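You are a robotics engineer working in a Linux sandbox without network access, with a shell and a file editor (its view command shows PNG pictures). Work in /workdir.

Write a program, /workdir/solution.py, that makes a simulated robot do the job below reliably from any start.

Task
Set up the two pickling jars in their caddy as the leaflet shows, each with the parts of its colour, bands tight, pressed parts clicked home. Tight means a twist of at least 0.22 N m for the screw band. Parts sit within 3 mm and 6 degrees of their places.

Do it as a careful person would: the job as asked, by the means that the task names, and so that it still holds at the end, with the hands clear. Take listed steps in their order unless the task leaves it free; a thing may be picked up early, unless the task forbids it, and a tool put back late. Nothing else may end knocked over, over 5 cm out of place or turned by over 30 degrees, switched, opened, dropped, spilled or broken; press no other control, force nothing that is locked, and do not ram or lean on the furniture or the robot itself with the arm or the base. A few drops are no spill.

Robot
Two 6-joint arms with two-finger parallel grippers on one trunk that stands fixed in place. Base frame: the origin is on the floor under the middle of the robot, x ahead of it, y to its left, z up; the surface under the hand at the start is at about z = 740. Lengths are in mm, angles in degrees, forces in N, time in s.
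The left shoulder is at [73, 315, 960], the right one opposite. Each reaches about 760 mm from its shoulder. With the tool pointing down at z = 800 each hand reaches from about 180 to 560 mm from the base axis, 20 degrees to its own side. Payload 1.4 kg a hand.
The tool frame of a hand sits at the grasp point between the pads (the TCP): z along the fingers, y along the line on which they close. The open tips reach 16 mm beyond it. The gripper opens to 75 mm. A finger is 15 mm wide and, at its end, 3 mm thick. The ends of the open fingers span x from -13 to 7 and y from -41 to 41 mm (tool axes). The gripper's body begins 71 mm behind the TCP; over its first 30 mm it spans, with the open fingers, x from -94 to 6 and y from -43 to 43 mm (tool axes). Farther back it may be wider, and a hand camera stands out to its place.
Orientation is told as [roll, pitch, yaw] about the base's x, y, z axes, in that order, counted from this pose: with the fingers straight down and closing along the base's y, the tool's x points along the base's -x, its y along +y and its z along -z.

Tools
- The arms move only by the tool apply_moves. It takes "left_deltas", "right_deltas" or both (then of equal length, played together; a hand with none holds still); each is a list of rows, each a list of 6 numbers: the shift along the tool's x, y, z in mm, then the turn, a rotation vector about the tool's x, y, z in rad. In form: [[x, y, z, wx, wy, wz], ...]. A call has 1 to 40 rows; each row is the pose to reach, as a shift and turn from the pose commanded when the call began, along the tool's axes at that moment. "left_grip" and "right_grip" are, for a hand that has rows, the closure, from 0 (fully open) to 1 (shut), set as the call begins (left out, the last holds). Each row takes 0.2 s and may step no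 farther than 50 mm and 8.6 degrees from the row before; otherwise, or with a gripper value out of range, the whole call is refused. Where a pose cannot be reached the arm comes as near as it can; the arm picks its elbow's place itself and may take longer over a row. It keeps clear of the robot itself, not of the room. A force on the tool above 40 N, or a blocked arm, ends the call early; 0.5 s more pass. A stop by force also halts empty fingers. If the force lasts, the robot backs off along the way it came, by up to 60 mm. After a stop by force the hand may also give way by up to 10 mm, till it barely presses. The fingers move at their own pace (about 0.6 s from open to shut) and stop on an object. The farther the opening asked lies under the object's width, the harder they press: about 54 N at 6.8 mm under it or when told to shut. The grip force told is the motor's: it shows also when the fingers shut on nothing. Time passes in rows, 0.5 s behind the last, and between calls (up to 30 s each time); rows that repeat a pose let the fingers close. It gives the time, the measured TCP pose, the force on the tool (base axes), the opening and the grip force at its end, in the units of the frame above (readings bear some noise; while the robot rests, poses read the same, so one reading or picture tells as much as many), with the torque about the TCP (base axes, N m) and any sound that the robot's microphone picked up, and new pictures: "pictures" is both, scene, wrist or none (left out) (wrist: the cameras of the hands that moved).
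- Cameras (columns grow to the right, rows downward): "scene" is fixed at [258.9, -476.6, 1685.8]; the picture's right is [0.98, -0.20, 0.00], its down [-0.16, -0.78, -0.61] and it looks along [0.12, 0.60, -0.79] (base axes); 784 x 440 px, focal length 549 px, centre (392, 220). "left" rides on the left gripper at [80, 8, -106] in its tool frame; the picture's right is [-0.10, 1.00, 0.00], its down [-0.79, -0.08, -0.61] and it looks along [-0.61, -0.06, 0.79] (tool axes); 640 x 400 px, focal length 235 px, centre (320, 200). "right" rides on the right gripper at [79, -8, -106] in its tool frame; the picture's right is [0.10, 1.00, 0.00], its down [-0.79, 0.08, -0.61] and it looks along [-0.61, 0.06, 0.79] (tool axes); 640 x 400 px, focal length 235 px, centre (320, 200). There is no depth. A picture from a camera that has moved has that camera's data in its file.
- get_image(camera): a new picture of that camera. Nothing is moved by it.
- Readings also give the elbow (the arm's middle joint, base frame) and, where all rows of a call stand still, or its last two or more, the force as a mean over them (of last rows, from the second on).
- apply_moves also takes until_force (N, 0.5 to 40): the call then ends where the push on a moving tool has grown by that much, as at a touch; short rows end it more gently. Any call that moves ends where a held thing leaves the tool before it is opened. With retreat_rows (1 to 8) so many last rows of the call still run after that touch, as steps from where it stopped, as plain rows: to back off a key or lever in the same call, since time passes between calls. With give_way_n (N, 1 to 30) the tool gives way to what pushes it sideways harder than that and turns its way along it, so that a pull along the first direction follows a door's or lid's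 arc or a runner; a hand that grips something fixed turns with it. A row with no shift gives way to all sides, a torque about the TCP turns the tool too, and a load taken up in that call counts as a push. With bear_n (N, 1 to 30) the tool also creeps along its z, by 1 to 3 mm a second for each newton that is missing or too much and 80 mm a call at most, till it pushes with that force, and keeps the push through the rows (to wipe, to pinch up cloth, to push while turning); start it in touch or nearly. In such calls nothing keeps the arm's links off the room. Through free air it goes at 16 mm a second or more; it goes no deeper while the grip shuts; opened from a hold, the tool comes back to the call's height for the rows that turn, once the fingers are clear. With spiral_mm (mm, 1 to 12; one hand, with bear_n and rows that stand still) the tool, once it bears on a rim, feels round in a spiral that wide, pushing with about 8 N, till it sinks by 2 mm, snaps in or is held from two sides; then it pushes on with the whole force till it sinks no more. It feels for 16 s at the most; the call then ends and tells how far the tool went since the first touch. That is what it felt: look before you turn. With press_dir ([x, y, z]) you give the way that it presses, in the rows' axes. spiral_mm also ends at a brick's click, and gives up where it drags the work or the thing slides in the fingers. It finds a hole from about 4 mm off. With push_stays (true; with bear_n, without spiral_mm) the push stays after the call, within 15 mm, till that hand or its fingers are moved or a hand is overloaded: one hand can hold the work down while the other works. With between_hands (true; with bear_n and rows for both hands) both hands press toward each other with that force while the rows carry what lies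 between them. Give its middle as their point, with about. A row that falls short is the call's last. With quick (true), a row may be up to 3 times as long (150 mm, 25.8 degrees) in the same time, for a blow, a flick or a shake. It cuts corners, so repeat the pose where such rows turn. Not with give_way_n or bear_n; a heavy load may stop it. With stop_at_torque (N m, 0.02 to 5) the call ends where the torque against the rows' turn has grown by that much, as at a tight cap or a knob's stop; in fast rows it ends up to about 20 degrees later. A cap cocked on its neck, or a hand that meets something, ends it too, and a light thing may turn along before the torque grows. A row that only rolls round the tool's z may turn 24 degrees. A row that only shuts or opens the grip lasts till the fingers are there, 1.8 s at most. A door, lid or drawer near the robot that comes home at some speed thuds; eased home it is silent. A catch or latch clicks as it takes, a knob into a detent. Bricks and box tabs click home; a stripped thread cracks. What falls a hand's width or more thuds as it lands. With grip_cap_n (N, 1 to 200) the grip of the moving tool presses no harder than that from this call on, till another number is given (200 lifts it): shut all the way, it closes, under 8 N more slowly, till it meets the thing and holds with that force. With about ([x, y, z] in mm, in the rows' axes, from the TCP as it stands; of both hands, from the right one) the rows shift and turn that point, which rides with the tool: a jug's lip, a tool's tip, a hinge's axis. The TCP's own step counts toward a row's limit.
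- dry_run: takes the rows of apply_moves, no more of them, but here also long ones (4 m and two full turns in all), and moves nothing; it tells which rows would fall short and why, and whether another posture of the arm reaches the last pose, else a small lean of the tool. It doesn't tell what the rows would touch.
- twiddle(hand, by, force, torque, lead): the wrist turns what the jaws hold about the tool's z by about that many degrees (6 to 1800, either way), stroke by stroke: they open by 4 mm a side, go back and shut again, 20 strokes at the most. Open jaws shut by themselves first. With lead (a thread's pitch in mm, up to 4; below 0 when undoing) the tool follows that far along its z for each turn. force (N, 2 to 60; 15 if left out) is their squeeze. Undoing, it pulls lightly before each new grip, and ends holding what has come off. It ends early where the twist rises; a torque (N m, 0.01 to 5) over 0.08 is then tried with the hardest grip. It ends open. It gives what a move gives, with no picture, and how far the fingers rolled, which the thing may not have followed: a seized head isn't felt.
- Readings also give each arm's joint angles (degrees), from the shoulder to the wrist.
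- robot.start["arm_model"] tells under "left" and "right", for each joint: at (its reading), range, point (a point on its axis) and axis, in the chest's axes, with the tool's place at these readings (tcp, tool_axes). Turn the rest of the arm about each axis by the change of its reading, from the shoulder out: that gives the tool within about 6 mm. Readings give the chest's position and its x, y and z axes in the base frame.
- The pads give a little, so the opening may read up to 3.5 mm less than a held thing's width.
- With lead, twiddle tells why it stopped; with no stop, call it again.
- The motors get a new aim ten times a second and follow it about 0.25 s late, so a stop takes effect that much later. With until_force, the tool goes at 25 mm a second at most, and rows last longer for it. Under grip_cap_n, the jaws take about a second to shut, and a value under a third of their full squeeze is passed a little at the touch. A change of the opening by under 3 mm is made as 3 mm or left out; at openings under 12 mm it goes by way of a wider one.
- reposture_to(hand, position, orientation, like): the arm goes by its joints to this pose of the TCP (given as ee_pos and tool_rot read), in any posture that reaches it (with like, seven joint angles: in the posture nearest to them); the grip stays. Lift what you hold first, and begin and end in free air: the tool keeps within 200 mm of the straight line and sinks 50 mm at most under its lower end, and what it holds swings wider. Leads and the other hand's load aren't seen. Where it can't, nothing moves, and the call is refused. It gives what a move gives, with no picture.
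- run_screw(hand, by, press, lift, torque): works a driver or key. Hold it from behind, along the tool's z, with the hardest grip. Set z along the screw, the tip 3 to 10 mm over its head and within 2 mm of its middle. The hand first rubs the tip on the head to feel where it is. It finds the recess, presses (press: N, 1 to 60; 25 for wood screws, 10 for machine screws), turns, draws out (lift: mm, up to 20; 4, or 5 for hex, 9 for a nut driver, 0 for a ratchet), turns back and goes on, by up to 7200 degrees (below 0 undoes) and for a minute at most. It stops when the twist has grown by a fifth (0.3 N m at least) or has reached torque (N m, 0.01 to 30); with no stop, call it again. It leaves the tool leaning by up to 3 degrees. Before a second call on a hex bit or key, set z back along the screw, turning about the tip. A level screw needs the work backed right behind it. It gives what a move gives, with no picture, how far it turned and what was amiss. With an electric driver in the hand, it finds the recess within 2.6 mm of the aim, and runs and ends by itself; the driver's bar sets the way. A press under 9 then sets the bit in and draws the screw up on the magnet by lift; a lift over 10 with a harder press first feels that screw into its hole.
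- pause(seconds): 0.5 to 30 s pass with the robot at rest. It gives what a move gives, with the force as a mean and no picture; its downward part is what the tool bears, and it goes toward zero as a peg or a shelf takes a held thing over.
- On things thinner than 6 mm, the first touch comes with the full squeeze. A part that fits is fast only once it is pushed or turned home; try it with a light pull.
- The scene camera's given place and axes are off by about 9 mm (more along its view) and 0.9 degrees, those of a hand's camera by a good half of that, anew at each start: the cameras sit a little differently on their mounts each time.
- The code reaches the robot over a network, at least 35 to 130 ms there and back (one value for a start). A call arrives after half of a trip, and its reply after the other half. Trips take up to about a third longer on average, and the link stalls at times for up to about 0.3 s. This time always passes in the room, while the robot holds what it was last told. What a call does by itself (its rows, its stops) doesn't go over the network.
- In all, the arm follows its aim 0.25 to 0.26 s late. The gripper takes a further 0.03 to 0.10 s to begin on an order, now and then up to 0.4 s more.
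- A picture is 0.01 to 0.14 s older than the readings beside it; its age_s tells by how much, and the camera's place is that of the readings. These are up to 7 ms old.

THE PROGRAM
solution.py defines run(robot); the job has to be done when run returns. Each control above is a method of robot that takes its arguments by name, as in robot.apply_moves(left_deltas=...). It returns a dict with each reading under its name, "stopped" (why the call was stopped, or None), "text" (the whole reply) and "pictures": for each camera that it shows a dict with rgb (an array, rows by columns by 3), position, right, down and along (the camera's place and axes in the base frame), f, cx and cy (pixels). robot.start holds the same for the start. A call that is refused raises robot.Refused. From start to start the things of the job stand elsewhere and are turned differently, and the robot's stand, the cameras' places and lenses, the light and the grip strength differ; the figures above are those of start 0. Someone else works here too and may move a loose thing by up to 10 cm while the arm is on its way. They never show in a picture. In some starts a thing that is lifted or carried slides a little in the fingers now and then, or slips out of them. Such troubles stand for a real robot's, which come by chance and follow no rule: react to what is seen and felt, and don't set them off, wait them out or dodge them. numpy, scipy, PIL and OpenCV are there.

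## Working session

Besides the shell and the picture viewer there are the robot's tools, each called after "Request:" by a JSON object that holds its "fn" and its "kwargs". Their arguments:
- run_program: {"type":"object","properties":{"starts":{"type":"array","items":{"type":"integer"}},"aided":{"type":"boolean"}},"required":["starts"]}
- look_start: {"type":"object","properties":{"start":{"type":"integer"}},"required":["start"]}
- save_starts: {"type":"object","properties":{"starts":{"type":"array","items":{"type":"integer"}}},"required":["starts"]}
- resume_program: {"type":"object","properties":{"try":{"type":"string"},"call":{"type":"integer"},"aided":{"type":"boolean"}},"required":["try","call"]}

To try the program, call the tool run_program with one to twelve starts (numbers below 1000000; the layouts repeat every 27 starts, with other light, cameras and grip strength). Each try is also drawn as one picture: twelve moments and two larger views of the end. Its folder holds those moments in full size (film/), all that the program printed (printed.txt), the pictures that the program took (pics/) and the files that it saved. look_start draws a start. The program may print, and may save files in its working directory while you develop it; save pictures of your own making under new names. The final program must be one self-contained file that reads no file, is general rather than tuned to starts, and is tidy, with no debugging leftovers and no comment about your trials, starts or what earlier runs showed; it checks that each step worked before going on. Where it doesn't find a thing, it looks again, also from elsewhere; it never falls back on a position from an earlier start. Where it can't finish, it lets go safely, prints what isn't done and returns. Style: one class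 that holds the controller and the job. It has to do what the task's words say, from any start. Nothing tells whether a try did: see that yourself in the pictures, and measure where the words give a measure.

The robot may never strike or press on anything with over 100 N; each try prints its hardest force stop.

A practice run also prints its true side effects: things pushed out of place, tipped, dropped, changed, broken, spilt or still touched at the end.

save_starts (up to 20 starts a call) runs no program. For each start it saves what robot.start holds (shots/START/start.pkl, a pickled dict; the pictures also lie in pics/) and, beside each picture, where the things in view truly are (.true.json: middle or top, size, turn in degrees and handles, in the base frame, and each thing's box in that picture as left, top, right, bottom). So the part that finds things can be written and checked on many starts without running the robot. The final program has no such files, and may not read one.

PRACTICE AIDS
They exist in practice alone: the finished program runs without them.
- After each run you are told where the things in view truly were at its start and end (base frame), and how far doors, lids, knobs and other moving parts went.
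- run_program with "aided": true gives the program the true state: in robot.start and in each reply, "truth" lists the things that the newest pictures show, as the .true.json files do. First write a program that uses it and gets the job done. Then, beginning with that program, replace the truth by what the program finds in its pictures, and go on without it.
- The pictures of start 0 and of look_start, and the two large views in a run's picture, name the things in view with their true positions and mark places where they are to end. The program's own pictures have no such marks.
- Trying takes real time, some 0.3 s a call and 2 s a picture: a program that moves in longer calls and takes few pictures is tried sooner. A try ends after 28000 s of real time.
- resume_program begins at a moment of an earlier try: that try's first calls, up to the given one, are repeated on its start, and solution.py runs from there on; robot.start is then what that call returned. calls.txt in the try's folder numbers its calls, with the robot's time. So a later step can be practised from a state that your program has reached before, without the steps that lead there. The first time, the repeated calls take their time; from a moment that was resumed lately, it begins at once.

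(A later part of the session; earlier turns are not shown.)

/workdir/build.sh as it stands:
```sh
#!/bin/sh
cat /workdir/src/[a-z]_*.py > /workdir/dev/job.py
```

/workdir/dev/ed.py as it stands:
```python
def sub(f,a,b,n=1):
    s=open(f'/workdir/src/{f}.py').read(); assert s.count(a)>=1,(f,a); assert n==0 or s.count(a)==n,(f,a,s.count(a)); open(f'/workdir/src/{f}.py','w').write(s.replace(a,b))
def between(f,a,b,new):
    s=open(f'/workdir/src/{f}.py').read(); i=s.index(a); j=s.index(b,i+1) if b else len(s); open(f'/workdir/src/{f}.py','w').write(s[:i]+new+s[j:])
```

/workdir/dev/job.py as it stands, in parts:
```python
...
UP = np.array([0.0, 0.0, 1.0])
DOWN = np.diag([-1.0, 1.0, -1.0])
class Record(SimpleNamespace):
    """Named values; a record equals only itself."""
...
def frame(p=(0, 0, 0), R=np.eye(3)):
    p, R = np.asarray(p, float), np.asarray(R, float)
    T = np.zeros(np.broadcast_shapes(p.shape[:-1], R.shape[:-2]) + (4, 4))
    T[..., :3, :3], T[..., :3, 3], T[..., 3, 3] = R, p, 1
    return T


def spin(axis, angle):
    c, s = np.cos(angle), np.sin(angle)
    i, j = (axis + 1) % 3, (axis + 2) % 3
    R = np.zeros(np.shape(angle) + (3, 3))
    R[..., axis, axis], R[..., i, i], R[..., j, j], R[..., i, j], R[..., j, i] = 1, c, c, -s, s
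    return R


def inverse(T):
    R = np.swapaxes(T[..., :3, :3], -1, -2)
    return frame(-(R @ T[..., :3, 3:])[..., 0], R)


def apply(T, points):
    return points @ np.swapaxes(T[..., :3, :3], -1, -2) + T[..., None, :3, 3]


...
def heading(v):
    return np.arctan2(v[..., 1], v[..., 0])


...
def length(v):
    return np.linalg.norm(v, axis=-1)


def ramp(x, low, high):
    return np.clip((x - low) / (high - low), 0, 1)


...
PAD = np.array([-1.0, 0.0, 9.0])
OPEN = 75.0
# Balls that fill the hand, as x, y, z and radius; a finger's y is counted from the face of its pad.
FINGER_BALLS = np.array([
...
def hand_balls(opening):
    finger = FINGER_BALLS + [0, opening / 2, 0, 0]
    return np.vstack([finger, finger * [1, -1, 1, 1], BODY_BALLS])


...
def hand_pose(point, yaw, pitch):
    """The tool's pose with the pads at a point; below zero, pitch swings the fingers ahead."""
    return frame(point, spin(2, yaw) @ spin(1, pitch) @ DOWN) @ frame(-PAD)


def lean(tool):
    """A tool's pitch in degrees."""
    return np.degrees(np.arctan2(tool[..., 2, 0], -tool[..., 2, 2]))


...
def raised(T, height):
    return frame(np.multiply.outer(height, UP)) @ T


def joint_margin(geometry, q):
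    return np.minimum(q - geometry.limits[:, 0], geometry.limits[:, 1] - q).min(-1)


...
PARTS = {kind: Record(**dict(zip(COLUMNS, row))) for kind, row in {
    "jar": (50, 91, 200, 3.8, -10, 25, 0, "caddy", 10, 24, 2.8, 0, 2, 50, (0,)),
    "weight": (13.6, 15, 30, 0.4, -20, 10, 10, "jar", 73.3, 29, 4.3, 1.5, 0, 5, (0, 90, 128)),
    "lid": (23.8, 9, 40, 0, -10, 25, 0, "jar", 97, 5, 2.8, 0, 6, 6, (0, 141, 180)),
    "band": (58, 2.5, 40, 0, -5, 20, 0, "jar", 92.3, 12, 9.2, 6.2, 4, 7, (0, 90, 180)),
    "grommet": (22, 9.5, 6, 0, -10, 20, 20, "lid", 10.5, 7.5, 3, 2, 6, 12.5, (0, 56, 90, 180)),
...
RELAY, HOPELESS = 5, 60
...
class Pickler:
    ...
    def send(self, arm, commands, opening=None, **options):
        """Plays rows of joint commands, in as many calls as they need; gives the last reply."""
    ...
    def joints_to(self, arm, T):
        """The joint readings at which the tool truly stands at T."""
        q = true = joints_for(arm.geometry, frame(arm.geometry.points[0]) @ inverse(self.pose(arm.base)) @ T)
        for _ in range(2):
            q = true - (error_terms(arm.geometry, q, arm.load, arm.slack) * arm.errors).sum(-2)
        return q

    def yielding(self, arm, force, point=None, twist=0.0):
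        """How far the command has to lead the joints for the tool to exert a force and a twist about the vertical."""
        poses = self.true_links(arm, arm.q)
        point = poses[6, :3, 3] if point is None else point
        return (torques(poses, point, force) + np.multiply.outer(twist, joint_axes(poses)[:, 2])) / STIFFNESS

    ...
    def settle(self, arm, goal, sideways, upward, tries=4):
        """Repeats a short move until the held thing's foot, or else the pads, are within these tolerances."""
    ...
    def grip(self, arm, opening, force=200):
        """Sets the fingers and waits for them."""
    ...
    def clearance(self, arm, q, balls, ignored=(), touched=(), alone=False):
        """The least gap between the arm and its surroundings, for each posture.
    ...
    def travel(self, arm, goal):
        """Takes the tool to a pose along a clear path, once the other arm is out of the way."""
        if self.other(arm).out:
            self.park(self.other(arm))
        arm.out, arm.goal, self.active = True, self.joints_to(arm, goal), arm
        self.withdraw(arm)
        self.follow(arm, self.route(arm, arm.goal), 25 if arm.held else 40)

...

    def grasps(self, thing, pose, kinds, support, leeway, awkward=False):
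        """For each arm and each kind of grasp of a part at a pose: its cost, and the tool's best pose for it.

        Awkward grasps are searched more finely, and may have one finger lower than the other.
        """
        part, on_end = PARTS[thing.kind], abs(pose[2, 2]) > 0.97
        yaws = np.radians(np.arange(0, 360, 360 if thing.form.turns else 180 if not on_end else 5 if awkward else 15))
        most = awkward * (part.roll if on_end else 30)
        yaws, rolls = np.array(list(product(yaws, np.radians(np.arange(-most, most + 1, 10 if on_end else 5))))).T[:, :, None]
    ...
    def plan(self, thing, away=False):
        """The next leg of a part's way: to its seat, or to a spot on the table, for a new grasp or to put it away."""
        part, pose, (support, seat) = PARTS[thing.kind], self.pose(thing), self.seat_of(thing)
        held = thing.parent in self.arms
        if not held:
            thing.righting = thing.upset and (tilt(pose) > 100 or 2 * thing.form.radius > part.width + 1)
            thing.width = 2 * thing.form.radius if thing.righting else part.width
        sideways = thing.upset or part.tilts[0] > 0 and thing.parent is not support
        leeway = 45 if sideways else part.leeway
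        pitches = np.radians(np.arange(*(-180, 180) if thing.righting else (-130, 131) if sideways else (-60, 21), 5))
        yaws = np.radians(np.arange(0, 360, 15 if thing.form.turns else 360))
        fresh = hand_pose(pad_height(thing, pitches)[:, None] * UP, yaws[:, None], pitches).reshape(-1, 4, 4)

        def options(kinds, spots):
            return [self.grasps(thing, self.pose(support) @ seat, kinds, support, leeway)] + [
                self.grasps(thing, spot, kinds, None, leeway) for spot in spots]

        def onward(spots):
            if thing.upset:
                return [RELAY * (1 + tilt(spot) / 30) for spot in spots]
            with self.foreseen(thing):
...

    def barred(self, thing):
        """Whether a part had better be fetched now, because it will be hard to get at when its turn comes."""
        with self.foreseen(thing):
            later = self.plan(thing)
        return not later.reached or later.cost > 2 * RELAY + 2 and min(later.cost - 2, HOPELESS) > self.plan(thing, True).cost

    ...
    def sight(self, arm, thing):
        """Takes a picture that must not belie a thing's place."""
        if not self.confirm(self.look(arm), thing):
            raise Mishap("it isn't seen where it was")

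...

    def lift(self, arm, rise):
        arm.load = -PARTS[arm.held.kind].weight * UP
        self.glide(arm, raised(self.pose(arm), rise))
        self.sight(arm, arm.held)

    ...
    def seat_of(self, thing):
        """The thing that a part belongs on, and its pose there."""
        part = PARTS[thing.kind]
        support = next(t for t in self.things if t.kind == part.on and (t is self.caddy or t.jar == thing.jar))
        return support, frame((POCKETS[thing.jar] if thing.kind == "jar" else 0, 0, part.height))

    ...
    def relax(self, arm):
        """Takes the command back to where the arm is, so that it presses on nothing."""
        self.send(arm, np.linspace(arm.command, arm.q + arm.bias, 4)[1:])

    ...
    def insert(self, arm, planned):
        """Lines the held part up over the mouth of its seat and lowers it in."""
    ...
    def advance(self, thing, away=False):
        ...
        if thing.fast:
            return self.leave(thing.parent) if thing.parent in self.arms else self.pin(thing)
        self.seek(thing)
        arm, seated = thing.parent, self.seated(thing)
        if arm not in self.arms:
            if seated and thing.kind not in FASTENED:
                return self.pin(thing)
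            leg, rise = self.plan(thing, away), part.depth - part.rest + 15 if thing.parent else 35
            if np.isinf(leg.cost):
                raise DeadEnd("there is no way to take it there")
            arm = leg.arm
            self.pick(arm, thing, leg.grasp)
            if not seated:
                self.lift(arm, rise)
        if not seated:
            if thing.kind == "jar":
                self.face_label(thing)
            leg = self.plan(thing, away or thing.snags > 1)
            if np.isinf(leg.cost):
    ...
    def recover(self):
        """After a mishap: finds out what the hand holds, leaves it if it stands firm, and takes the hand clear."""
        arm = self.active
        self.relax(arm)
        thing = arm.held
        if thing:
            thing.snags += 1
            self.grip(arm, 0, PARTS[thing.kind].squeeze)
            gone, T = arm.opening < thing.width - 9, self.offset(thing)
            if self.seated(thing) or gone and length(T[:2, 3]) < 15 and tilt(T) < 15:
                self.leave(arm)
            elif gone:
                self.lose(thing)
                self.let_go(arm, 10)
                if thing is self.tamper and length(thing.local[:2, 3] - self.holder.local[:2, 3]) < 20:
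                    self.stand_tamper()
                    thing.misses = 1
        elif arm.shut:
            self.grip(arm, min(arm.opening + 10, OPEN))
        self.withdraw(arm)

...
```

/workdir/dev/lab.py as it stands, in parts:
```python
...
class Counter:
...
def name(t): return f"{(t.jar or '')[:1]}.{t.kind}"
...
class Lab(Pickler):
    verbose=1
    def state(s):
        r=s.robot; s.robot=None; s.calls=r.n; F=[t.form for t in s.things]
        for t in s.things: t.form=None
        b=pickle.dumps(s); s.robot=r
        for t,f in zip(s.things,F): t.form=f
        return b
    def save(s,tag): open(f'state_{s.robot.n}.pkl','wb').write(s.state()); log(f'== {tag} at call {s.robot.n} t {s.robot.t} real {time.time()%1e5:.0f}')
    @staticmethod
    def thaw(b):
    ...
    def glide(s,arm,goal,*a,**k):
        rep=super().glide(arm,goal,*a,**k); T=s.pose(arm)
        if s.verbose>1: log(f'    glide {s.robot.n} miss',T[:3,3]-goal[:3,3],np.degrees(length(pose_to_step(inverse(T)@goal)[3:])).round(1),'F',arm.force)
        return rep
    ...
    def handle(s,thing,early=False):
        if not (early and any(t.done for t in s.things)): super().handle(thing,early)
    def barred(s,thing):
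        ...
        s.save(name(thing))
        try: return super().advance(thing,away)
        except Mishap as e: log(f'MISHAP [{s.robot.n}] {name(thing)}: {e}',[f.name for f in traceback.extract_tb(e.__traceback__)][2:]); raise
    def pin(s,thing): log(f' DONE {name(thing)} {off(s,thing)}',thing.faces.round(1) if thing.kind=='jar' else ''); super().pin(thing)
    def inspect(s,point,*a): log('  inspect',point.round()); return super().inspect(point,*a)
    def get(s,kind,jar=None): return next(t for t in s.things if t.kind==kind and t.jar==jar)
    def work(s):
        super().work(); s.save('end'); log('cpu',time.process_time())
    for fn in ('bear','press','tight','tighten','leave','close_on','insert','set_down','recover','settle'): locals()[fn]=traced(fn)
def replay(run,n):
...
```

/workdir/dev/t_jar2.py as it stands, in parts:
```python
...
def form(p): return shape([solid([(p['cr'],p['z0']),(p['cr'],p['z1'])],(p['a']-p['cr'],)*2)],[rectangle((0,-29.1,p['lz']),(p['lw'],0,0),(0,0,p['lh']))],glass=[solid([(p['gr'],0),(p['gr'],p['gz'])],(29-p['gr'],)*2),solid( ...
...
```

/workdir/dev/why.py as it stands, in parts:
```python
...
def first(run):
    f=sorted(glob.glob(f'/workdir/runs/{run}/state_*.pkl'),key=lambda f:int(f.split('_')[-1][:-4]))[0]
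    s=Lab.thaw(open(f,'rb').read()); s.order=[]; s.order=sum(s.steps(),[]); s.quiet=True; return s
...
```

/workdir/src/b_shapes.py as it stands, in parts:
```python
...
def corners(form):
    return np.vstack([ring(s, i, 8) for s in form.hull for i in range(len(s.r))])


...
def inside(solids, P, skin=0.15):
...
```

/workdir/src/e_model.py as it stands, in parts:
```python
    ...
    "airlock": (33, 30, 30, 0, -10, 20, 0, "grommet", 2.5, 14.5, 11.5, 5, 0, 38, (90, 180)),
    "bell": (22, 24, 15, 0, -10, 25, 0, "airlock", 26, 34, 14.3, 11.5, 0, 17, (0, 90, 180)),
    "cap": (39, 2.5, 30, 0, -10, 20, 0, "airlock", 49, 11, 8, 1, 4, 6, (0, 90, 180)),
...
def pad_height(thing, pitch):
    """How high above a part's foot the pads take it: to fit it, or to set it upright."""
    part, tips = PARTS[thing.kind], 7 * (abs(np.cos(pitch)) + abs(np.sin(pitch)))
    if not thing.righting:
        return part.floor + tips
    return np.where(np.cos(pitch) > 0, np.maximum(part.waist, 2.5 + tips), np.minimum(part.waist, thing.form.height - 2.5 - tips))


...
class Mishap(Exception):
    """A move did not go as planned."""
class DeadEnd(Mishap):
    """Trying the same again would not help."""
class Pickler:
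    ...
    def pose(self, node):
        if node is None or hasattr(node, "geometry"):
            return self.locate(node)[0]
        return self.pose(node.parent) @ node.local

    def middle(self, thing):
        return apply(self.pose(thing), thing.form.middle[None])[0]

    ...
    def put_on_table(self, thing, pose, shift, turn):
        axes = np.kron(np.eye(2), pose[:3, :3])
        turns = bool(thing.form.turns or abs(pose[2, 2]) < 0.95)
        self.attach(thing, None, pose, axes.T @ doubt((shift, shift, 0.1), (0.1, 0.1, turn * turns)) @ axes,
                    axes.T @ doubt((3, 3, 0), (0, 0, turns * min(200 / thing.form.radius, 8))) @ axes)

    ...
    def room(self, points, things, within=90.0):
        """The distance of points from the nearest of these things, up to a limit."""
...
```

View /workdir/v/b.png

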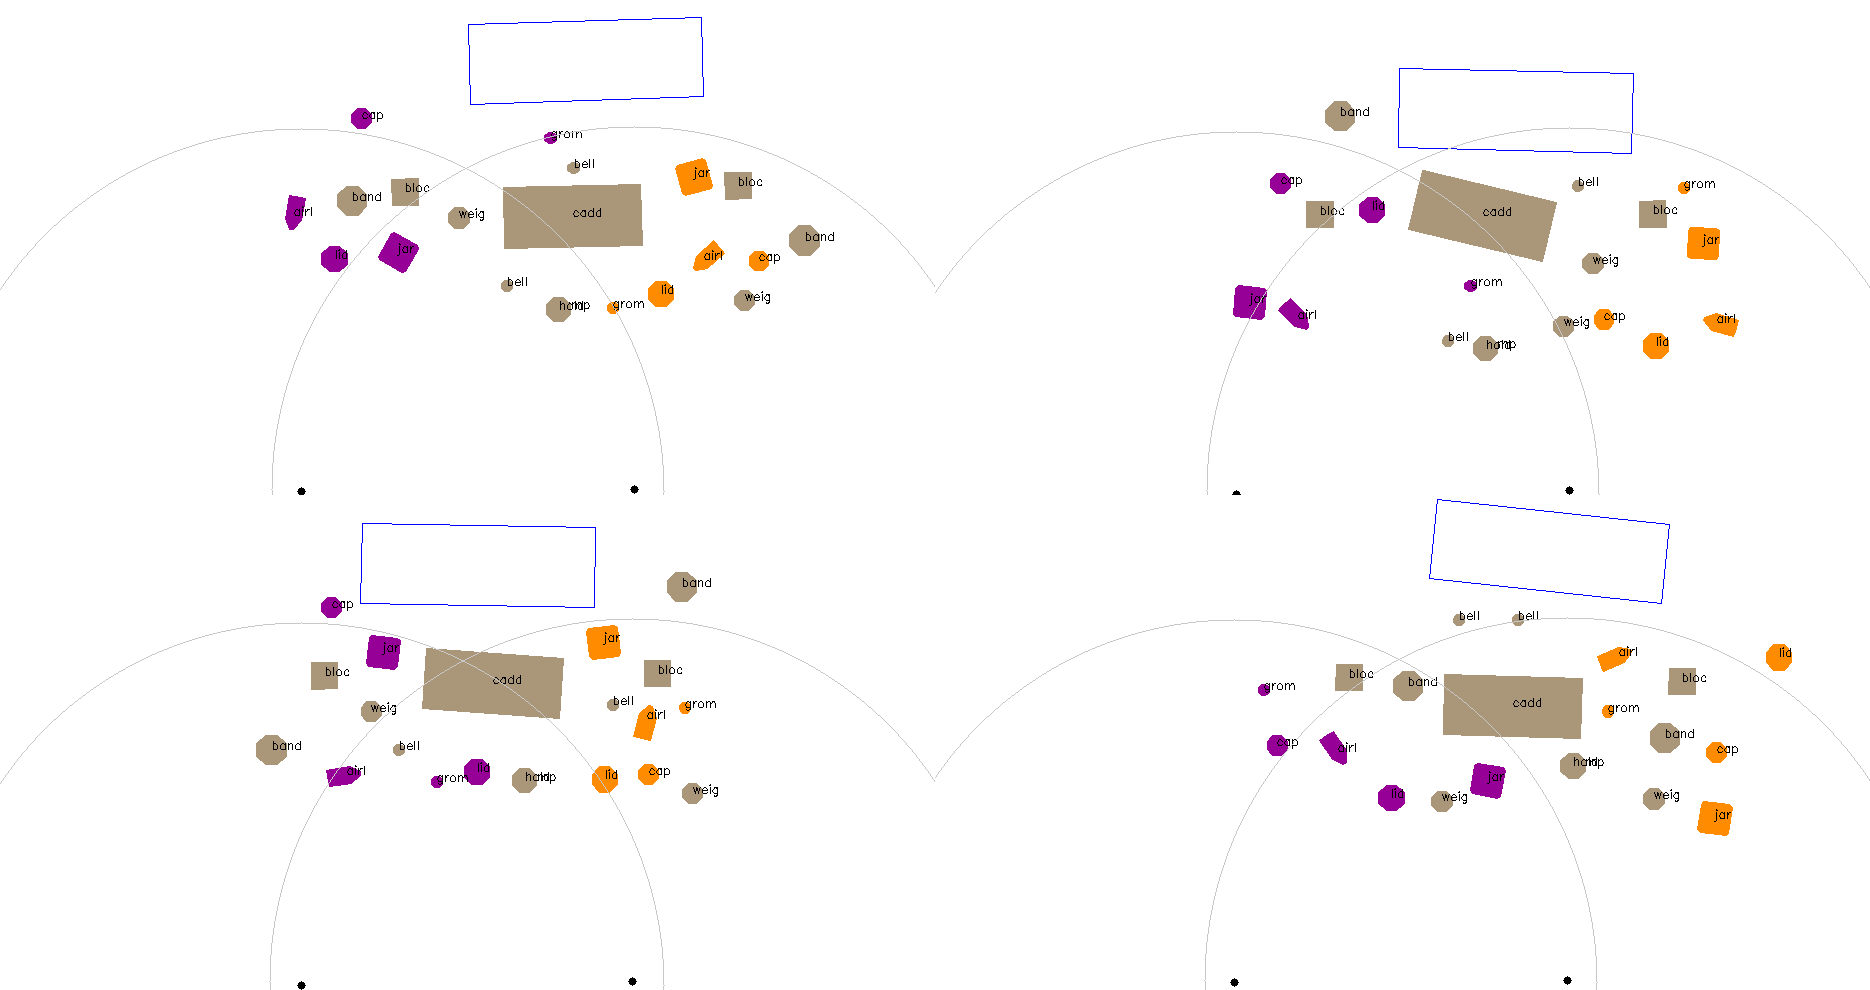

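```bash
cd /workdir/dev; python - <<'E'
from ed import *
sub('d_hand',"OPEN = 75.0\n","TIP = np.array([-1.0, 0.0, 16.0])\nOPEN = 75.0\n")
sub('g_plan','''        sideways = thing.upset or part.tilts[0] > 0 and thing.parent is not support
        leeway = 45 if sideways else part.leeway
        pitches = np.radians(np.arange(*(-180, 180) if thing.righting else (-130, 131) if sideways else (-60, 21), 5))
        yaws = np.radians(np.arange(0, 360, 15 if thing.form.turns else 360))
        fresh = hand_pose(pad_height(thing, pitches)[:, None] * UP, yaws[:, None], pitches).reshape(-1, 4, 4)
''','''        fresh, leeway = self.grasp_kinds(thing)
''')
sub('g_plan','''    def grasps(self, thing, pose''','''    def grasp_kinds(self, thing):
        """The tool's poses in a part's frame at which the pads hold it, and the leeway of their lean."""
        part = PARTS[thing.kind]
        sideways = thing.upset or part.tilts[0] > 0 and thing.parent is not self.seat_of(thing)[0]
        pitches = np.radians(np.arange(*(-180, 180) if thing.righting else (-130, 131) if sideways else (-60, 21), 5))
        yaws = np.radians(np.arange(0, 360, 15 if thing.form.turns else 360))
        kinds = hand_pose(pad_height(thing, pitches)[:, None] * UP, yaws[:, None], pitches)
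        return kinds.reshape(-1, 4, 4), 45 if sideways else part.leeway

    def grasps(self, thing, pose''')
sub('g_plan','''    def barred(self, thing):''','''    def plan_drag(self, thing):
        """How shut fingertips can draw a part over the table to where it can be gripped; a band is hooked from inside."""
        pose, (kinds, leeway) = self.pose(thing), self.grasp_kinds(thing)
        body, others = apply(pose, corners(thing.form)), [t for t in self.things if t is not thing]
        yaws, pitches, rolls = np.radians(list(product(range(-30, 31, 15), range(-70, -19, 5), range(-105, 106, 15)))).T
        best, hook = Record(cost=np.inf), 8 * (thing.kind == "band")
        for arm in self.arms:
            out = heading(pose[:3, 3] - arm.geometry.points[0])
            top = np.r_[self.middle(thing)[:2], body[:, 2].max()] - hook * (UP + spin(2, out)[:, 0])
            tools = frame(top, spin(2, out + yaws) @ spin(1, pitches) @ DOWN @ spin(2, rolls)) @ frame(-TIP)
            for way, far in product(np.radians(range(-60, 61, 20)), (25, 40, 60)):
                shift = -far * spin(2, out + way)[:, 0]
                if self.room(body + np.linspace(0.2, 1, 5)[:, None, None] * shift, others).min() < 6:
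                    continue
                q = self.joints_to(arm, frame([30 * UP, 0 * UP, shift / 2, shift, shift + 30 * UP])[:, None] @ tools)
                margin = np.degrees(joint_margin(arm.geometry, q).min(0))
                fits = margin > 6
                if fits.any():
                    gap = self.clearance(arm, q[:, fits], hand_balls(0), [thing], [None], alone=True).min(0)
                    cost = (np.where(gap > 4, 8 * ramp(gap, 20, 0) ** 2, np.inf) + 6 * ramp(margin[fits], 30, 6) ** 2
                            + 4 * pitches[fits] ** 2 + rolls[fits] ** 2 / 2 + 4 * yaws[fits] ** 2 + far / 20 + 2 * way ** 2
                            + min(self.grasps(thing, frame(shift) @ pose, kinds, None, leeway).cost.min(), HOPELESS))
                    if cost.min() < best.cost:
                        best = Record(cost=cost.min(), arm=arm, shift=shift, touch=inverse(pose) @ tools[fits][cost.argmin()])
        return best

    def barred(self, thing):''')
sub('e_model','"bell": (22, 24, 15, 0, -10, 25, 0,','"bell": (22, 24, 15, 0, -10, 25, 30,')
E
../build.sh; cat > t6.py <<'E'
from why import *
for arg in ('025_start3:p.cap','026_start15:p.band','024_start25:p.cap','024_start25:o.band','027_start26:o.lid'):
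    run,nm=arg.split(':'); s=first(run); t=next(t for t in s.things if name(t)==nm); t.width=PARTS[t.kind].width
    t0=time.time(); b=s.plan_drag(t)
    if np.isinf(b.cost): print(arg,'none'); continue
    T=s.pose(t)@b.touch; q=s.joints_to(b.arm,T); k,l=s.grasp_kinds(t)
    print(arg,b.arm.side,b.cost.round(1),b.shift.round(),'z',T[:3,2],'x',T[:3,0],'q',np.degrees(q).round(),'gap',s.clearance(b.arm,q,hand_balls(0),[t],[None],True).round(),'then',s.grasps(t,frame(b.shift)@s.pose(t),k,None,l).cost.min().round(1),f'{time.time()-t0:.1f}s')
E
python t6.py; python sim.py 027_start26
```

```text
025_start3:p.cap left 8.8 [-59.   9.  -0.] z [ 0.7  -0.11 -0.71] x [-0.03  0.98 -0.18] q [-14.  77. -45. -80.   2. -69.] gap 41.0 then 2.3 2.3s
026_start15:p.band left 12.9 [-49.  35.  -0.] z [ 0.66 -0.39 -0.64] x [ 0.16  0.91 -0.38] q [-16.  79. -46. -81. -12. -72.] gap 27.0 then 5.4 1.9s
024_start25:p.cap left 10.7 [-43.  42.  -0.] z [ 0.76 -0.06 -0.64] x [-0.51 -0.67 -0.54] q [ -1.  76. -43. -80.  -4.  45.] gap 16.0 then 2.6 2.4s
024_start25:o.band right 22.0 [-60.   7.  -0.] z [ 0.76  0.11 -0.64] x [-0.03 -0.98 -0.2 ] q [ -7.  82. -50. -79.  10.  81.] gap 24.0 then 12.7 1.8s
027_start26:o.lid right 8.7 [-50.  33.  -0.] z [ 0.51 -0.57 -0.64] x [ 0.43  0.82 -0.38] q [-33.  77. -44. -82. -11. -71.] gap 22.0 then 1.7 1.9s
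## 027_start26 56s caddy [ 565. -200.] EARLY o.airlock:r11R EARLY o.lid:linf(-60r-0,-60) DEAD reached=False [ 655. -684.  749.] o.lid:linf(-60r-0,-60) DEAD reached=False [ 655. -684.  749.] p.band:r11(-30r-0,-30) p.bell:r12(-50r-20,-50) relays 4
```

```bash
cd /workdir/dev; python - <<'E'
from ed import *
sub('h_work','''    def lift(self, arm, rise):''','''    def drag(self, thing):
        """Draws a part that no grasp reaches nearer, with the shut fingertips bearing on it."""
        leg = self.plan_drag(thing)
        if np.isinf(leg.cost):
            raise DeadEnd("it is out of reach")
        arm, planned = leg.arm, self.pose(thing) @ leg.touch
        self.grip(arm, 0)
        self.travel(arm, raised(planned, 35))
        self.sight(arm, thing)
        if length((self.pose(thing) @ leg.touch - planned)[:3, 3]) > 15:
            raise Mishap("things stand otherwise than planned")
        self.settle(arm, raised(self.pose(thing) @ leg.touch, 12), 2, 3)
        self.sight(arm, thing)
        self.settle(arm, self.pose(thing) @ leg.touch, 2, 2)
        if thing.kind != "band":
            arm.load = 3 * UP
            self.send(arm, np.linspace(arm.command, arm.q + arm.bias - self.yielding(arm, arm.load), 5)[1:])
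        self.glide(arm, frame(leg.shift) @ self.pose(arm), 6)
        arm.load = np.zeros(3)
        self.relax(arm)
        self.put_on_table(thing, frame(leg.shift * (0.8 if thing.kind == "band" else 1)) @ self.pose(thing), 6, 5)
        self.glide(arm, raised(self.pose(arm), 30))
        self.grip(arm, 30)
        self.sight(arm, thing)

    def lift(self, arm, rise):''')
sub('i_job','''            if np.isinf(leg.cost):
                raise DeadEnd("there is no way to take it there")
''','''            if not leg.reached and thing.parent is None:
                return self.drag(thing)
            if np.isinf(leg.cost):
                raise DeadEnd("there is no way to take it there")
''')
sub('i_job','''        arm = self.active
        self.relax(arm)
        thing = arm.held
''','''        arm, thing = self.active, self.active.held
        arm.load = arm.load * bool(thing)
        self.relax(arm)
''')
E
../build.sh
python - <<'E'
s=open('/workdir/dev/lab.py').read()
s=s.replace("'recover','settle')","'recover','settle','drag')")
open('/workdir/dev/lab.py','w').write(s)
E
cat > ../solution.py <<'E'
import sys; sys.path.insert(0,'/workdir/dev')
from lab import *
class T(Lab):
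    verbose=2
    def handle(s,thing,early=False):
        if early: super().handle(thing,early)
def run(robot): T(Counter(robot)).work()
E
```

```text
(no output)
```

Request:
{"fn": "run_program", "kwargs": {"starts": [30,42,52,53]}}

```text
start 30: the program crashed; ended at 10 s after 4 calls; force stops 0; side effects: none; picture: runs/029_start30/film.png
truly, at the start (base frame, mm): jar caddy middle [555.0, -200.0, 757.0], turned -90.0 degrees; cabbage jar middle [496.0, 116.0, 791.0], turned 149.0 degrees; pickle weight middle [557.0, 5.0, 754.0], turned 159.0 degrees; purple jar lid middle [488.0, 230.0, 749.0], turned -119.0 degrees; float bell middle [432.0, -79.0, 755.0], turned -91.0 degrees; carrot jar middle [620.0, -420.0, 791.0], turned -74.0 degrees; pickle weight middle [398.0, -507.0, 754.0], turned -116.0 degrees; orange jar lid middle [413.0, -356.0, 749.0], turned -177.0 degrees; float bell middle [643.0, -203.0, 755.0], turned -13.0 degrees; wooden tamper middle [389.0, -171.0, 803.0], turned -106.0 degrees; screw band middle [591.0, 196.0, 747.0], turned 9.0 degrees; purple grommet middle [696.0, -164.0, 748.0], turned 91.0 degrees; purple airlock middle [571.0, 300.0, 756.0], turned 170.0 degrees; purple dust cap middle [738.0, 175.0, 747.0], turned -50.0 degrees; screw band middle [504.0, -618.0, 747.0], turned 43.0 degrees; orange grommet middle [389.0, -270.0, 748.0], turned -15.0 degrees
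truly, at the end (base frame, mm): jar caddy middle [555.0, -200.0, 757.0], turned -90.0 degrees; cabbage jar middle [496.0, 116.0, 791.0], turned 149.0 degrees; pickle weight middle [557.0, 5.0, 754.0], turned 159.0 degrees; purple jar lid middle [488.0, 230.0, 749.0], turned -119.0 degrees; float bell middle [432.0, -79.0, 755.0], turned -91.0 degrees; carrot jar middle [620.0, -420.0, 791.0], turned -74.0 degrees; pickle weight middle [398.0, -507.0, 754.0], turned -116.0 degrees; orange jar lid middle [413.0, -356.0, 749.0], turned -177.0 degrees; float bell middle [643.0, -203.0, 755.0], turned -13.0 degrees; wooden tamper middle [389.0, -171.0, 803.0], turned -106.0 degrees; screw band middle [591.0, 196.0, 747.0], turned 9.0 degrees; purple grommet middle [696.0, -164.0, 748.0], turned 91.0 degrees; purple airlock middle [571.0, 300.0, 756.0], turned 170.0 degrees; purple dust cap middle [738.0, 175.0, 747.0], turned -50.0 degrees; screw band middle [504.0, -618.0, 747.0], turned 43.0 degrees; orange grommet middle [389.0, -270.0, 748.0], turned -15.0 degrees
Traceback (most recent call last):
  File "/workdir/dev/job.py", line 1956, in persist
    action()
    ~~~~~~^^
  File "/workdir/dev/lab.py", line 75, in survey
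    super().survey(); log('survey missing',[name(t) for t in s.missing()],'table',s.table_edges[:,2],*[f'{name(t)}{s.pose(t)[:2,3].round()}' for t in s.things],[t.faces.round(1) for t in s.things[:2]])
    ~~~~~~~~~~~~~~^^
  File "/workdir/dev/job.py", line 1821, in survey
    views += [self.peek(arm, x, y + shift, z + shift / 2, *rest) for arm in self.arms for x, y, z, *rest in INNER_VIEWS]
              ~~~~~~~~~^^^^^^^^^^^^^^^^^^^^^^^^^^^^^^^^^^^^^^^^^
  File "/workdir/dev/job.py", line 1813, in peek
    return self.new_view(arm, self.robot.get_image(camera=arm.side)["pictures"][arm.side])
           ~~~~~~~~~~~~~^^^^^^^^^^^^^^^^^^^^^^^^^^^^^^^^^^^^^^^^^^^^^^^^^^^^^^^^^^^^^^^^^^
  File "/workdir/dev/lab.py", line 56, in new_view
    pickle.dump((zlib.compress(s.state(),1),arm.side,pic),open(f'look_{s.robot.n}.pkl','wb'))
                               ~~~~~~~^^
  File "/workdir/dev/lab.py", line 33, in state
    b=pickle.dumps(s); s.robot=r
_pickle.PicklingError: Can't pickle <class '<run_path>.T'>: import of module '<run_path>' failed

During handling of the above exception, another exception occurred:

Traceback (most recent call last):
  File "solution.py", line 7, in run
    def run(robot): T(Counter(robot)).work()
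                    ~~~~~~~~~~~~~~~~~~~~~~^^
  File "/workdir/dev/lab.py", line 95, in work
    super().work(); s.save('end'); log('cpu',time.process_time())
    ~~~~~~~~~~~~^^
  File "/workdir/dev/job.py", line 1995, in work
    self.persist("survey", self.survey, lambda: self.caddy.known, 3)
    ~~~~~~~~~~~~^^^^^^^^^^^^^^^^^^^^^^^^^^^^^^^^^^^^^^^^^^^^^^^^^^^^
  File "/workdir/dev/job.py", line 1960, in persist
    except (Mishap, self.robot.Refused) as mishap:
                    ^^^^^^^^^^^^^^^^^^
AttributeError: 'NoneType' object has no attribute 'Refused'

start 42: the program crashed; ended at 13 s after 4 calls; force stops 0; side effects: none; picture: runs/029_start42/film.png
truly, at the start (base frame, mm): jar caddy middle [552.0, -143.0, 757.0], turned -104.0 degrees; cabbage jar middle [396.0, 277.0, 791.0], turned -96.0 degrees; pickle weight middle [353.0, -289.0, 754.0], turned 39.0 degrees; purple jar lid middle [562.0, 56.0, 749.0], turned -36.0 degrees; float bell middle [326.0, -80.0, 755.0], turned 52.0 degrees; carrot jar middle [501.0, -540.0, 791.0], turned -1.0 degrees; pickle weight middle [466.0, -342.0, 754.0], turned 157.0 degrees; orange jar lid middle [317.0, -455.0, 749.0], turned -52.0 degrees; float bell middle [605.0, -315.0, 755.0], turned 87.0 degrees; wooden tamper middle [313.0, -147.0, 803.0], turned -90.0 degrees; screw band middle [732.0, 113.0, 747.0], turned 141.0 degrees; purple grommet middle [426.0, -120.0, 748.0], turned -30.0 degrees; purple airlock middle [372.0, 194.0, 756.0], turned -137.0 degrees; purple dust cap middle [611.0, 221.0, 747.0], turned 71.0 degrees; screw band middle [431.0, -459.0, 747.0], turned 168.0 degrees; orange grommet middle [602.0, -507.0, 748.0], turned -97.0 degrees
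truly, at the end (base frame, mm): jar caddy middle [552.0, -143.0, 757.0], turned -104.0 degrees; cabbage jar middle [396.0, 277.0, 791.0], turned -96.0 degrees; pickle weight middle [353.0, -289.0, 754.0], turned 39.0 degrees; purple jar lid middle [562.0, 56.0, 749.0], turned -36.0 degrees; float bell middle [326.0, -80.0, 755.0], turned 52.0 degrees; carrot jar middle [501.0, -540.0, 791.0], turned -1.0 degrees; pickle weight middle [466.0, -342.0, 754.0], turned 157.0 degrees; orange jar lid middle [317.0, -455.0, 749.0], turned -52.0 degrees; float bell middle [605.0, -315.0, 755.0], turned 87.0 degrees; wooden tamper middle [313.0, -147.0, 803.0], turned -90.0 degrees; screw band middle [732.0, 113.0, 747.0], turned 141.0 degrees; purple grommet middle [426.0, -120.0, 748.0], turned -30.0 degrees; purple airlock middle [372.0, 194.0, 756.0], turned -137.0 degrees; purple dust cap middle [611.0, 221.0, 747.0], turned 71.0 degrees; screw band middle [431.0, -459.0, 747.0], turned 168.0 degrees; orange grommet middle [602.0, -507.0, 748.0], turned -97.0 degrees
Traceback (most recent call last):
  File "/workdir/dev/job.py", line 1956, in persist
    action()
    ~~~~~~^^
  File "/workdir/dev/lab.py", line 75, in survey
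    super().survey(); log('survey missing',[name(t) for t in s.missing()],'table',s.table_edges[:,2],*[f'{name(t)}{s.pose(t)[:2,3].round()}' for t in s.things],[t.faces.round(1) for t in s.things[:2]])
    ~~~~~~~~~~~~~~^^
  File "/workdir/dev/job.py", line 1821, in survey
    views += [self.peek(arm, x, y + shift, z + shift / 2, *rest) for arm in self.arms for x, y, z, *rest in INNER_VIEWS]
              ~~~~~~~~~^^^^^^^^^^^^^^^^^^^^^^^^^^^^^^^^^^^^^^^^^
  File "/workdir/dev/job.py", line 1813, in peek
    return self.new_view(arm, self.robot.get_image(camera=arm.side)["pictures"][arm.side])
           ~~~~~~~~~~~~~^^^^^^^^^^^^^^^^^^^^^^^^^^^^^^^^^^^^^^^^^^^^^^^^^^^^^^^^^^^^^^^^^^
  File "/workdir/dev/lab.py", line 56, in new_view
    pickle.dump((zlib.compress(s.state(),1),arm.side,pic),open(f'look_{s.robot.n}.pkl','wb'))
                               ~~~~~~~^^
  File "/workdir/dev/lab.py", line 33, in state
    b=pickle.dumps(s); s.robot=r
_pickle.PicklingError: Can't pickle <class '<run_path>.T'>: import of module '<run_path>' failed

During handling of the above exception, another exception occurred:

Traceback (most recent call last):
  File "solution.py", line 7, in run
    def run(robot): T(Counter(robot)).work()
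                    ~~~~~~~~~~~~~~~~~~~~~~^^
  File "/workdir/dev/lab.py", line 95, in work
    super().work(); s.save('end'); log('cpu',time.process_time())
    ~~~~~~~~~~~~^^
  File "/workdir/dev/job.py", line 1995, in work
    self.persist("survey", self.survey, lambda: self.caddy.known, 3)
    ~~~~~~~~~~~~^^^^^^^^^^^^^^^^^^^^^^^^^^^^^^^^^^^^^^^^^^^^^^^^^^^^
  File "/workdir/dev/job.py", line 1960, in persist
    except (Mishap, self.robot.Refused) as mishap:
                    ^^^^^^^^^^^^^^^^^^
AttributeError: 'NoneType' object has no attribute 'Refused'

start 52: the program crashed; ended at 12 s after 4 calls; force stops 0; side effects: none; picture: runs/029_start52/film.png
truly, at the start (base frame, mm): jar caddy middle [588.0, -54.0, 757.0], turned -95.0 degrees; cabbage jar middle [645.0, 143.0, 791.0], turned -94.0 degrees; pickle weight middle [540.0, 166.0, 754.0], turned 122.0 degrees; purple jar lid middle [429.0, -23.0, 749.0], turned -179.0 degrees; float bell middle [470.0, 117.0, 755.0], turned 136.0 degrees; carrot jar middle [660.0, -254.0, 791.0], turned -175.0 degrees; pickle weight middle [388.0, -412.0, 754.0], turned -150.0 degrees; orange jar lid middle [414.0, -253.0, 749.0], turned -170.0 degrees; float bell middle [548.0, -269.0, 755.0], turned 89.0 degrees; wooden tamper middle [414.0, -109.0, 803.0], turned -122.0 degrees; screw band middle [472.0, 346.0, 747.0], turned 150.0 degrees; purple grommet middle [412.0, 49.0, 748.0], turned 30.0 degrees; purple airlock middle [425.0, 215.0, 756.0], turned -82.0 degrees; purple dust cap middle [727.0, 236.0, 747.0], turned -126.0 degrees; screw band middle [762.0, -394.0, 747.0], turned -127.0 degrees; orange grommet middle [543.0, -399.0, 748.0], turned 10.0 degrees
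truly, at the end (base frame, mm): jar caddy middle [588.0, -54.0, 757.0], turned -95.0 degrees; cabbage jar middle [645.0, 143.0, 791.0], turned -94.0 degrees; pickle weight middle [540.0, 166.0, 754.0], turned 122.0 degrees; purple jar lid middle [429.0, -23.0, 749.0], turned -179.0 degrees; float bell middle [470.0, 117.0, 755.0], turned 136.0 degrees; carrot jar middle [660.0, -254.0, 791.0], turned -175.0 degrees; pickle weight middle [388.0, -412.0, 754.0], turned -150.0 degrees; orange jar lid middle [414.0, -253.0, 749.0], turned -170.0 degrees; float bell middle [548.0, -269.0, 755.0], turned 89.0 degrees; wooden tamper middle [414.0, -109.0, 803.0], turned -122.0 degrees; screw band middle [472.0, 346.0, 747.0], turned 150.0 degrees; purple airlock middle [425.0, 215.0, 756.0], turned -82.0 degrees; purple dust cap middle [727.0, 236.0, 747.0], turned -126.0 degrees; orange grommet middle [543.0, -399.0, 748.0], turned 10.0 degrees; orange airlock middle [517.0, -329.0, 756.0], turned -15.0 degrees; orange dust cap middle [423.0, -333.0, 747.0], turned 10.0 degrees
Traceback (most recent call last):
  File "/workdir/dev/job.py", line 1956, in persist
    action()
    ~~~~~~^^
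  File "/workdir/dev/lab.py", line 75, in survey
    super().survey(); log('survey missing',[name(t) for t in s.missing()],'table',s.table_edges[:,2],*[f'{name(t)}{s.pose(t)[:2,3].round()}' for t in s.things],[t.faces.round(1) for t in s.things[:2]])
    ~~~~~~~~~~~~~~^^
  File "/workdir/dev/job.py", line 1821, in survey
    views += [self.peek(arm, x, y + shift, z + shift / 2, *rest) for arm in self.arms for x, y, z, *rest in INNER_VIEWS]
              ~~~~~~~~~^^^^^^^^^^^^^^^^^^^^^^^^^^^^^^^^^^^^^^^^^
  File "/workdir/dev/job.py", line 1813, in peek
    return self.new_view(arm, self.robot.get_image(camera=arm.side)["pictures"][arm.side])
           ~~~~~~~~~~~~~^^^^^^^^^^^^^^^^^^^^^^^^^^^^^^^^^^^^^^^^^^^^^^^^^^^^^^^^^^^^^^^^^^
  File "/workdir/dev/lab.py", line 56, in new_view
    pickle.dump((zlib.compress(s.state(),1),arm.side,pic),open(f'look_{s.robot.n}.pkl','wb'))
                               ~~~~~~~^^
  File "/workdir/dev/lab.py", line 33, in state
    b=pickle.dumps(s); s.robot=r
_pickle.PicklingError: Can't pickle <class '<run_path>.T'>: import of module '<run_path>' failed

During handling of the above exception, another exception occurred:

Traceback (most recent call last):
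  File "solution.py", line 7, in run
    def run(robot): T(Counter(robot)).work()
                    ~~~~~~~~~~~~~~~~~~~~~~^^
  File "/workdir/dev/lab.py", line 95, in work
    super().work(); s.save('end'); log('cpu',time.process_time())
    ~~~~~~~~~~~~^^
  File "/workdir/dev/job.py", line 1995, in work
    self.persist("survey", self.survey, lambda: self.caddy.known, 3)
    ~~~~~~~~~~~~^^^^^^^^^^^^^^^^^^^^^^^^^^^^^^^^^^^^^^^^^^^^^^^^^^^^
  File "/workdir/dev/job.py", line 1960, in persist
    except (Mishap, self.robot.Refused) as mishap:
                    ^^^^^^^^^^^^^^^^^^
AttributeError: 'NoneType' object has no attribute 'Refused'

start 53: the program crashed; ended at 14 s after 4 calls; force stops 0; side effects: none; picture: runs/029_start53/film.png
truly, at the start (base frame, mm): jar caddy middle [556.0, -194.0, 757.0], turned -91.0 degrees; cabbage jar middle [421.0, -151.0, 791.0], turned -100.0 degrees; pickle weight middle [392.0, -451.0, 754.0], turned -136.0 degrees; purple jar lid middle [389.0, 22.0, 749.0], turned -31.0 degrees; float bell middle [710.0, -96.0, 755.0], turned -54.0 degrees; carrot jar middle [356.0, -560.0, 791.0], turned 173.0 degrees; pickle weight middle [384.0, -69.0, 754.0], turned -69.0 degrees; orange jar lid middle [650.0, -674.0, 749.0], turned -144.0 degrees; float bell middle [712.0, -203.0, 755.0], turned 99.0 degrees; wooden tamper middle [450.0, -305.0, 803.0], turned -81.0 degrees; screw band middle [591.0, -6.0, 747.0], turned -92.0 degrees; purple grommet middle [580.0, 253.0, 748.0], turned 143.0 degrees; purple airlock middle [475.0, 123.0, 756.0], turned -145.0 degrees; purple dust cap middle [481.0, 228.0, 747.0], turned -58.0 degrees; screw band middle [503.0, -469.0, 747.0], turned -152.0 degrees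; orange grommet middle [549.0, -367.0, 748.0], turned -121.0 degrees
truly, at the end (base frame, mm): jar caddy middle [556.0, -194.0, 757.0], turned -91.0 degrees; cabbage jar middle [421.0, -151.0, 791.0], turned -100.0 degrees; pickle weight middle [392.0, -451.0, 754.0], turned -136.0 degrees; purple jar lid middle [389.0, 22.0, 749.0], turned -31.0 degrees; float bell middle [710.0, -96.0, 755.0], turned -54.0 degrees; carrot jar middle [356.0, -560.0, 791.0], turned 173.0 degrees; pickle weight middle [384.0, -69.0, 754.0], turned -69.0 degrees; orange jar lid middle [650.0, -674.0, 749.0], turned -144.0 degrees; float bell middle [712.0, -203.0, 755.0], turned 99.0 degrees; wooden tamper middle [450.0, -305.0, 803.0], turned -81.0 degrees; screw band middle [591.0, -6.0, 747.0], turned -92.0 degrees; purple grommet middle [580.0, 253.0, 748.0], turned 143.0 degrees; purple airlock middle [475.0, 123.0, 756.0], turned -145.0 degrees; purple dust cap middle [481.0, 228.0, 747.0], turned -58.0 degrees; screw band middle [503.0, -469.0, 747.0], turned -152.0 degrees; orange grommet middle [549.0, -367.0, 748.0], turned -121.0 degrees
Traceback (most recent call last):
  File "/workdir/dev/job.py", line 1956, in persist
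    action()
    ~~~~~~^^
  File "/workdir/dev/lab.py", line 75, in survey
    super().survey(); log('survey missing',[name(t) for t in s.missing()],'table',s.table_edges[:,2],*[f'{name(t)}{s.pose(t)[:2,3].round()}' for t in s.things],[t.faces.round(1) for t in s.things[:2]])
    ~~~~~~~~~~~~~~^^
  File "/workdir/dev/job.py", line 1821, in survey
    views += [self.peek(arm, x, y + shift, z + shift / 2, *rest) for arm in self.arms for x, y, z, *rest in INNER_VIEWS]
              ~~~~~~~~~^^^^^^^^^^^^^^^^^^^^^^^^^^^^^^^^^^^^^^^^^
  File "/workdir/dev/job.py", line 1813, in peek
    return self.new_view(arm, self.robot.get_image(camera=arm.side)["pictures"][arm.side])
           ~~~~~~~~~~~~~^^^^^^^^^^^^^^^^^^^^^^^^^^^^^^^^^^^^^^^^^^^^^^^^^^^^^^^^^^^^^^^^^^
  File "/workdir/dev/lab.py", line 56, in new_view
    pickle.dump((zlib.compress(s.state(),1),arm.side,pic),open(f'look_{s.robot.n}.pkl','wb'))
                               ~~~~~~~^^
  File "/workdir/dev/lab.py", line 33, in state
    b=pickle.dumps(s); s.robot=r
_pickle.PicklingError: Can't pickle <class '<run_path>.T'>: import of module '<run_path>' failed

During handling of the above exception, another exception occurred:

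Traceback (most recent call last):
  File "solution.py", line 7, in run
    def run(robot): T(Counter(robot)).work()
                    ~~~~~~~~~~~~~~~~~~~~~~^^
  File "/workdir/dev/lab.py", line 95, in work
    super().work(); s.save('end'); log('cpu',time.process_time())
    ~~~~~~~~~~~~^^
  File "/workdir/dev/job.py", line 1995, in work
    self.persist("survey", self.survey, lambda: self.caddy.known, 3)
    ~~~~~~~~~~~~^^^^^^^^^^^^^^^^^^^^^^^^^^^^^^^^^^^^^^^^^^^^^^^^^^^^
  File "/workdir/dev/job.py", line 1960, in persist
    except (Mishap, self.robot.Refused) as mishap:
                    ^^^^^^^^^^^^^^^^^^
AttributeError: 'NoneType' object has no attribute 'Refused'
```

```bash
cd /workdir/dev; python - <<'E'
s=open('/workdir/dev/lab.py').read()
s=s.replace("    verbose=1\n","    verbose=1; only_early=False\n")
s=s.replace("        if not (early and any(t.done for t in s.things)): super()","        if not (early and any(t.done for t in s.things)) and (early or not s.only_early): super()")
open('/workdir/dev/lab.py','w').write(s)
E
rm -rf ../runs/029_*; cat > ../solution.py <<'E'
import sys; sys.path.insert(0,'/workdir/dev')
from lab import *
Lab.verbose=2; Lab.only_early=True
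def run(robot): Lab(Counter(robot)).work()
E
```

```text
(no output)
```

Request:
{"fn": "run_program", "kwargs": {"starts": [52,53]}}

```text
start 52: the program ran to its end; ended at 330 s after 192 calls; force stops 0; side effects: none; picture: runs/030_start52/film.png
truly, at the start (base frame, mm): jar caddy middle [588.0, -54.0, 757.0], turned -95.0 degrees; cabbage jar middle [645.0, 143.0, 791.0], turned -94.0 degrees; pickle weight middle [540.0, 166.0, 754.0], turned 122.0 degrees; purple jar lid middle [429.0, -23.0, 749.0], turned -179.0 degrees; float bell middle [470.0, 117.0, 755.0], turned 136.0 degrees; carrot jar middle [660.0, -254.0, 791.0], turned -175.0 degrees; pickle weight middle [388.0, -412.0, 754.0], turned -150.0 degrees; orange jar lid middle [414.0, -253.0, 749.0], turned -170.0 degrees; float bell middle [548.0, -269.0, 755.0], turned 89.0 degrees; wooden tamper middle [414.0, -109.0, 803.0], turned -122.0 degrees; screw band middle [472.0, 346.0, 747.0], turned 150.0 degrees; purple grommet middle [412.0, 49.0, 748.0], turned 30.0 degrees; purple airlock middle [425.0, 215.0, 756.0], turned -82.0 degrees; purple dust cap middle [727.0, 236.0, 747.0], turned -126.0 degrees; screw band middle [762.0, -394.0, 747.0], turned -127.0 degrees; orange grommet middle [543.0, -399.0, 748.0], turned 10.0 degrees
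truly, at the end (base frame, mm): jar caddy middle [588.0, -54.0, 757.0], turned -95.0 degrees; cabbage jar middle [645.0, 143.0, 791.0], turned -94.0 degrees; purple jar lid middle [429.0, -23.0, 749.0], turned -179.0 degrees; float bell middle [470.0, 117.0, 755.0], turned 136.0 degrees; carrot jar middle [660.0, -254.0, 791.0], turned -175.0 degrees; pickle weight middle [388.0, -412.0, 754.0], turned -150.0 degrees; orange jar lid middle [414.0, -253.0, 749.0], turned -170.0 degrees; float bell middle [548.0, -269.0, 755.0], turned 89.0 degrees; wooden tamper middle [414.0, -109.0, 803.0], turned -122.0 degrees; screw band middle [472.0, 346.0, 747.0], turned 150.0 degrees; purple grommet middle [412.0, 49.0, 748.0], turned 30.0 degrees; purple dust cap middle [727.0, 236.0, 747.0], turned -126.0 degrees; orange airlock middle [517.0, -329.0, 756.0], turned -15.0 degrees; orange dust cap middle [423.0, -333.0, 747.0], turned 10.0 degrees; tamper rest middle [414.0, -109.0, 755.0], turned -122.0 degrees
Not done: purple jar, orange jar, purple weight, orange weight, purple lid, orange lid, purple band, orange band, purple grommet, orange grommet, purple airlock, orange airlock, purple bell, orange bell, purple cap, orange cap, tamper

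start 53: the program ran to its end; ended at 185 s after 73 calls; force stops 0; side effects: none; picture: runs/030_start53/film.png
truly, at the start (base frame, mm): jar caddy middle [556.0, -194.0, 757.0], turned -91.0 degrees; cabbage jar middle [421.0, -151.0, 791.0], turned -100.0 degrees; pickle weight middle [392.0, -451.0, 754.0], turned -136.0 degrees; purple jar lid middle [389.0, 22.0, 749.0], turned -31.0 degrees; float bell middle [710.0, -96.0, 755.0], turned -54.0 degrees; carrot jar middle [356.0, -560.0, 791.0], turned 173.0 degrees; pickle weight middle [384.0, -69.0, 754.0], turned -69.0 degrees; orange jar lid middle [650.0, -674.0, 749.0], turned -144.0 degrees; float bell middle [712.0, -203.0, 755.0], turned 99.0 degrees; wooden tamper middle [450.0, -305.0, 803.0], turned -81.0 degrees; screw band middle [591.0, -6.0, 747.0], turned -92.0 degrees; purple grommet middle [580.0, 253.0, 748.0], turned 143.0 degrees; purple airlock middle [475.0, 123.0, 756.0], turned -145.0 degrees; purple dust cap middle [481.0, 228.0, 747.0], turned -58.0 degrees; screw band middle [503.0, -469.0, 747.0], turned -152.0 degrees; orange grommet middle [549.0, -367.0, 748.0], turned -121.0 degrees
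truly, at the end (base frame, mm): jar caddy middle [556.0, -194.0, 757.0], turned -91.0 degrees; cabbage jar middle [421.0, -151.0, 791.0], turned -100.0 degrees; pickle weight middle [392.0, -451.0, 754.0], turned -136.0 degrees; purple jar lid middle [389.0, 22.0, 749.0], turned -31.0 degrees; float bell middle [710.0, -96.0, 755.0], turned -54.0 degrees; carrot jar middle [356.0, -560.0, 791.0], turned 173.0 degrees; pickle weight middle [384.0, -69.0, 754.0], turned -69.0 degrees; orange jar lid middle [603.0, -641.0, 749.0], turned -146.0 degrees; float bell middle [712.0, -203.0, 755.0], turned 99.0 degrees; wooden tamper middle [450.0, -305.0, 803.0], turned -81.0 degrees; screw band middle [591.0, -6.0, 747.0], turned -92.0 degrees; purple grommet middle [580.0, 253.0, 748.0], turned 143.0 degrees; purple airlock middle [475.0, 123.0, 756.0], turned -145.0 degrees; purple dust cap middle [481.0, 228.0, 747.0], turned -58.0 degrees; screw band middle [503.0, -469.0, 747.0], turned -152.0 degrees; orange grommet middle [549.0, -367.0, 748.0], turned -121.0 degrees
Not done: purple jar, orange jar, purple weight, orange weight, purple lid, orange lid, orange band, purple band, purple grommet, orange grommet, purple airlock, orange airlock, orange bell, purple bell, purple cap, orange cap, tamper
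```

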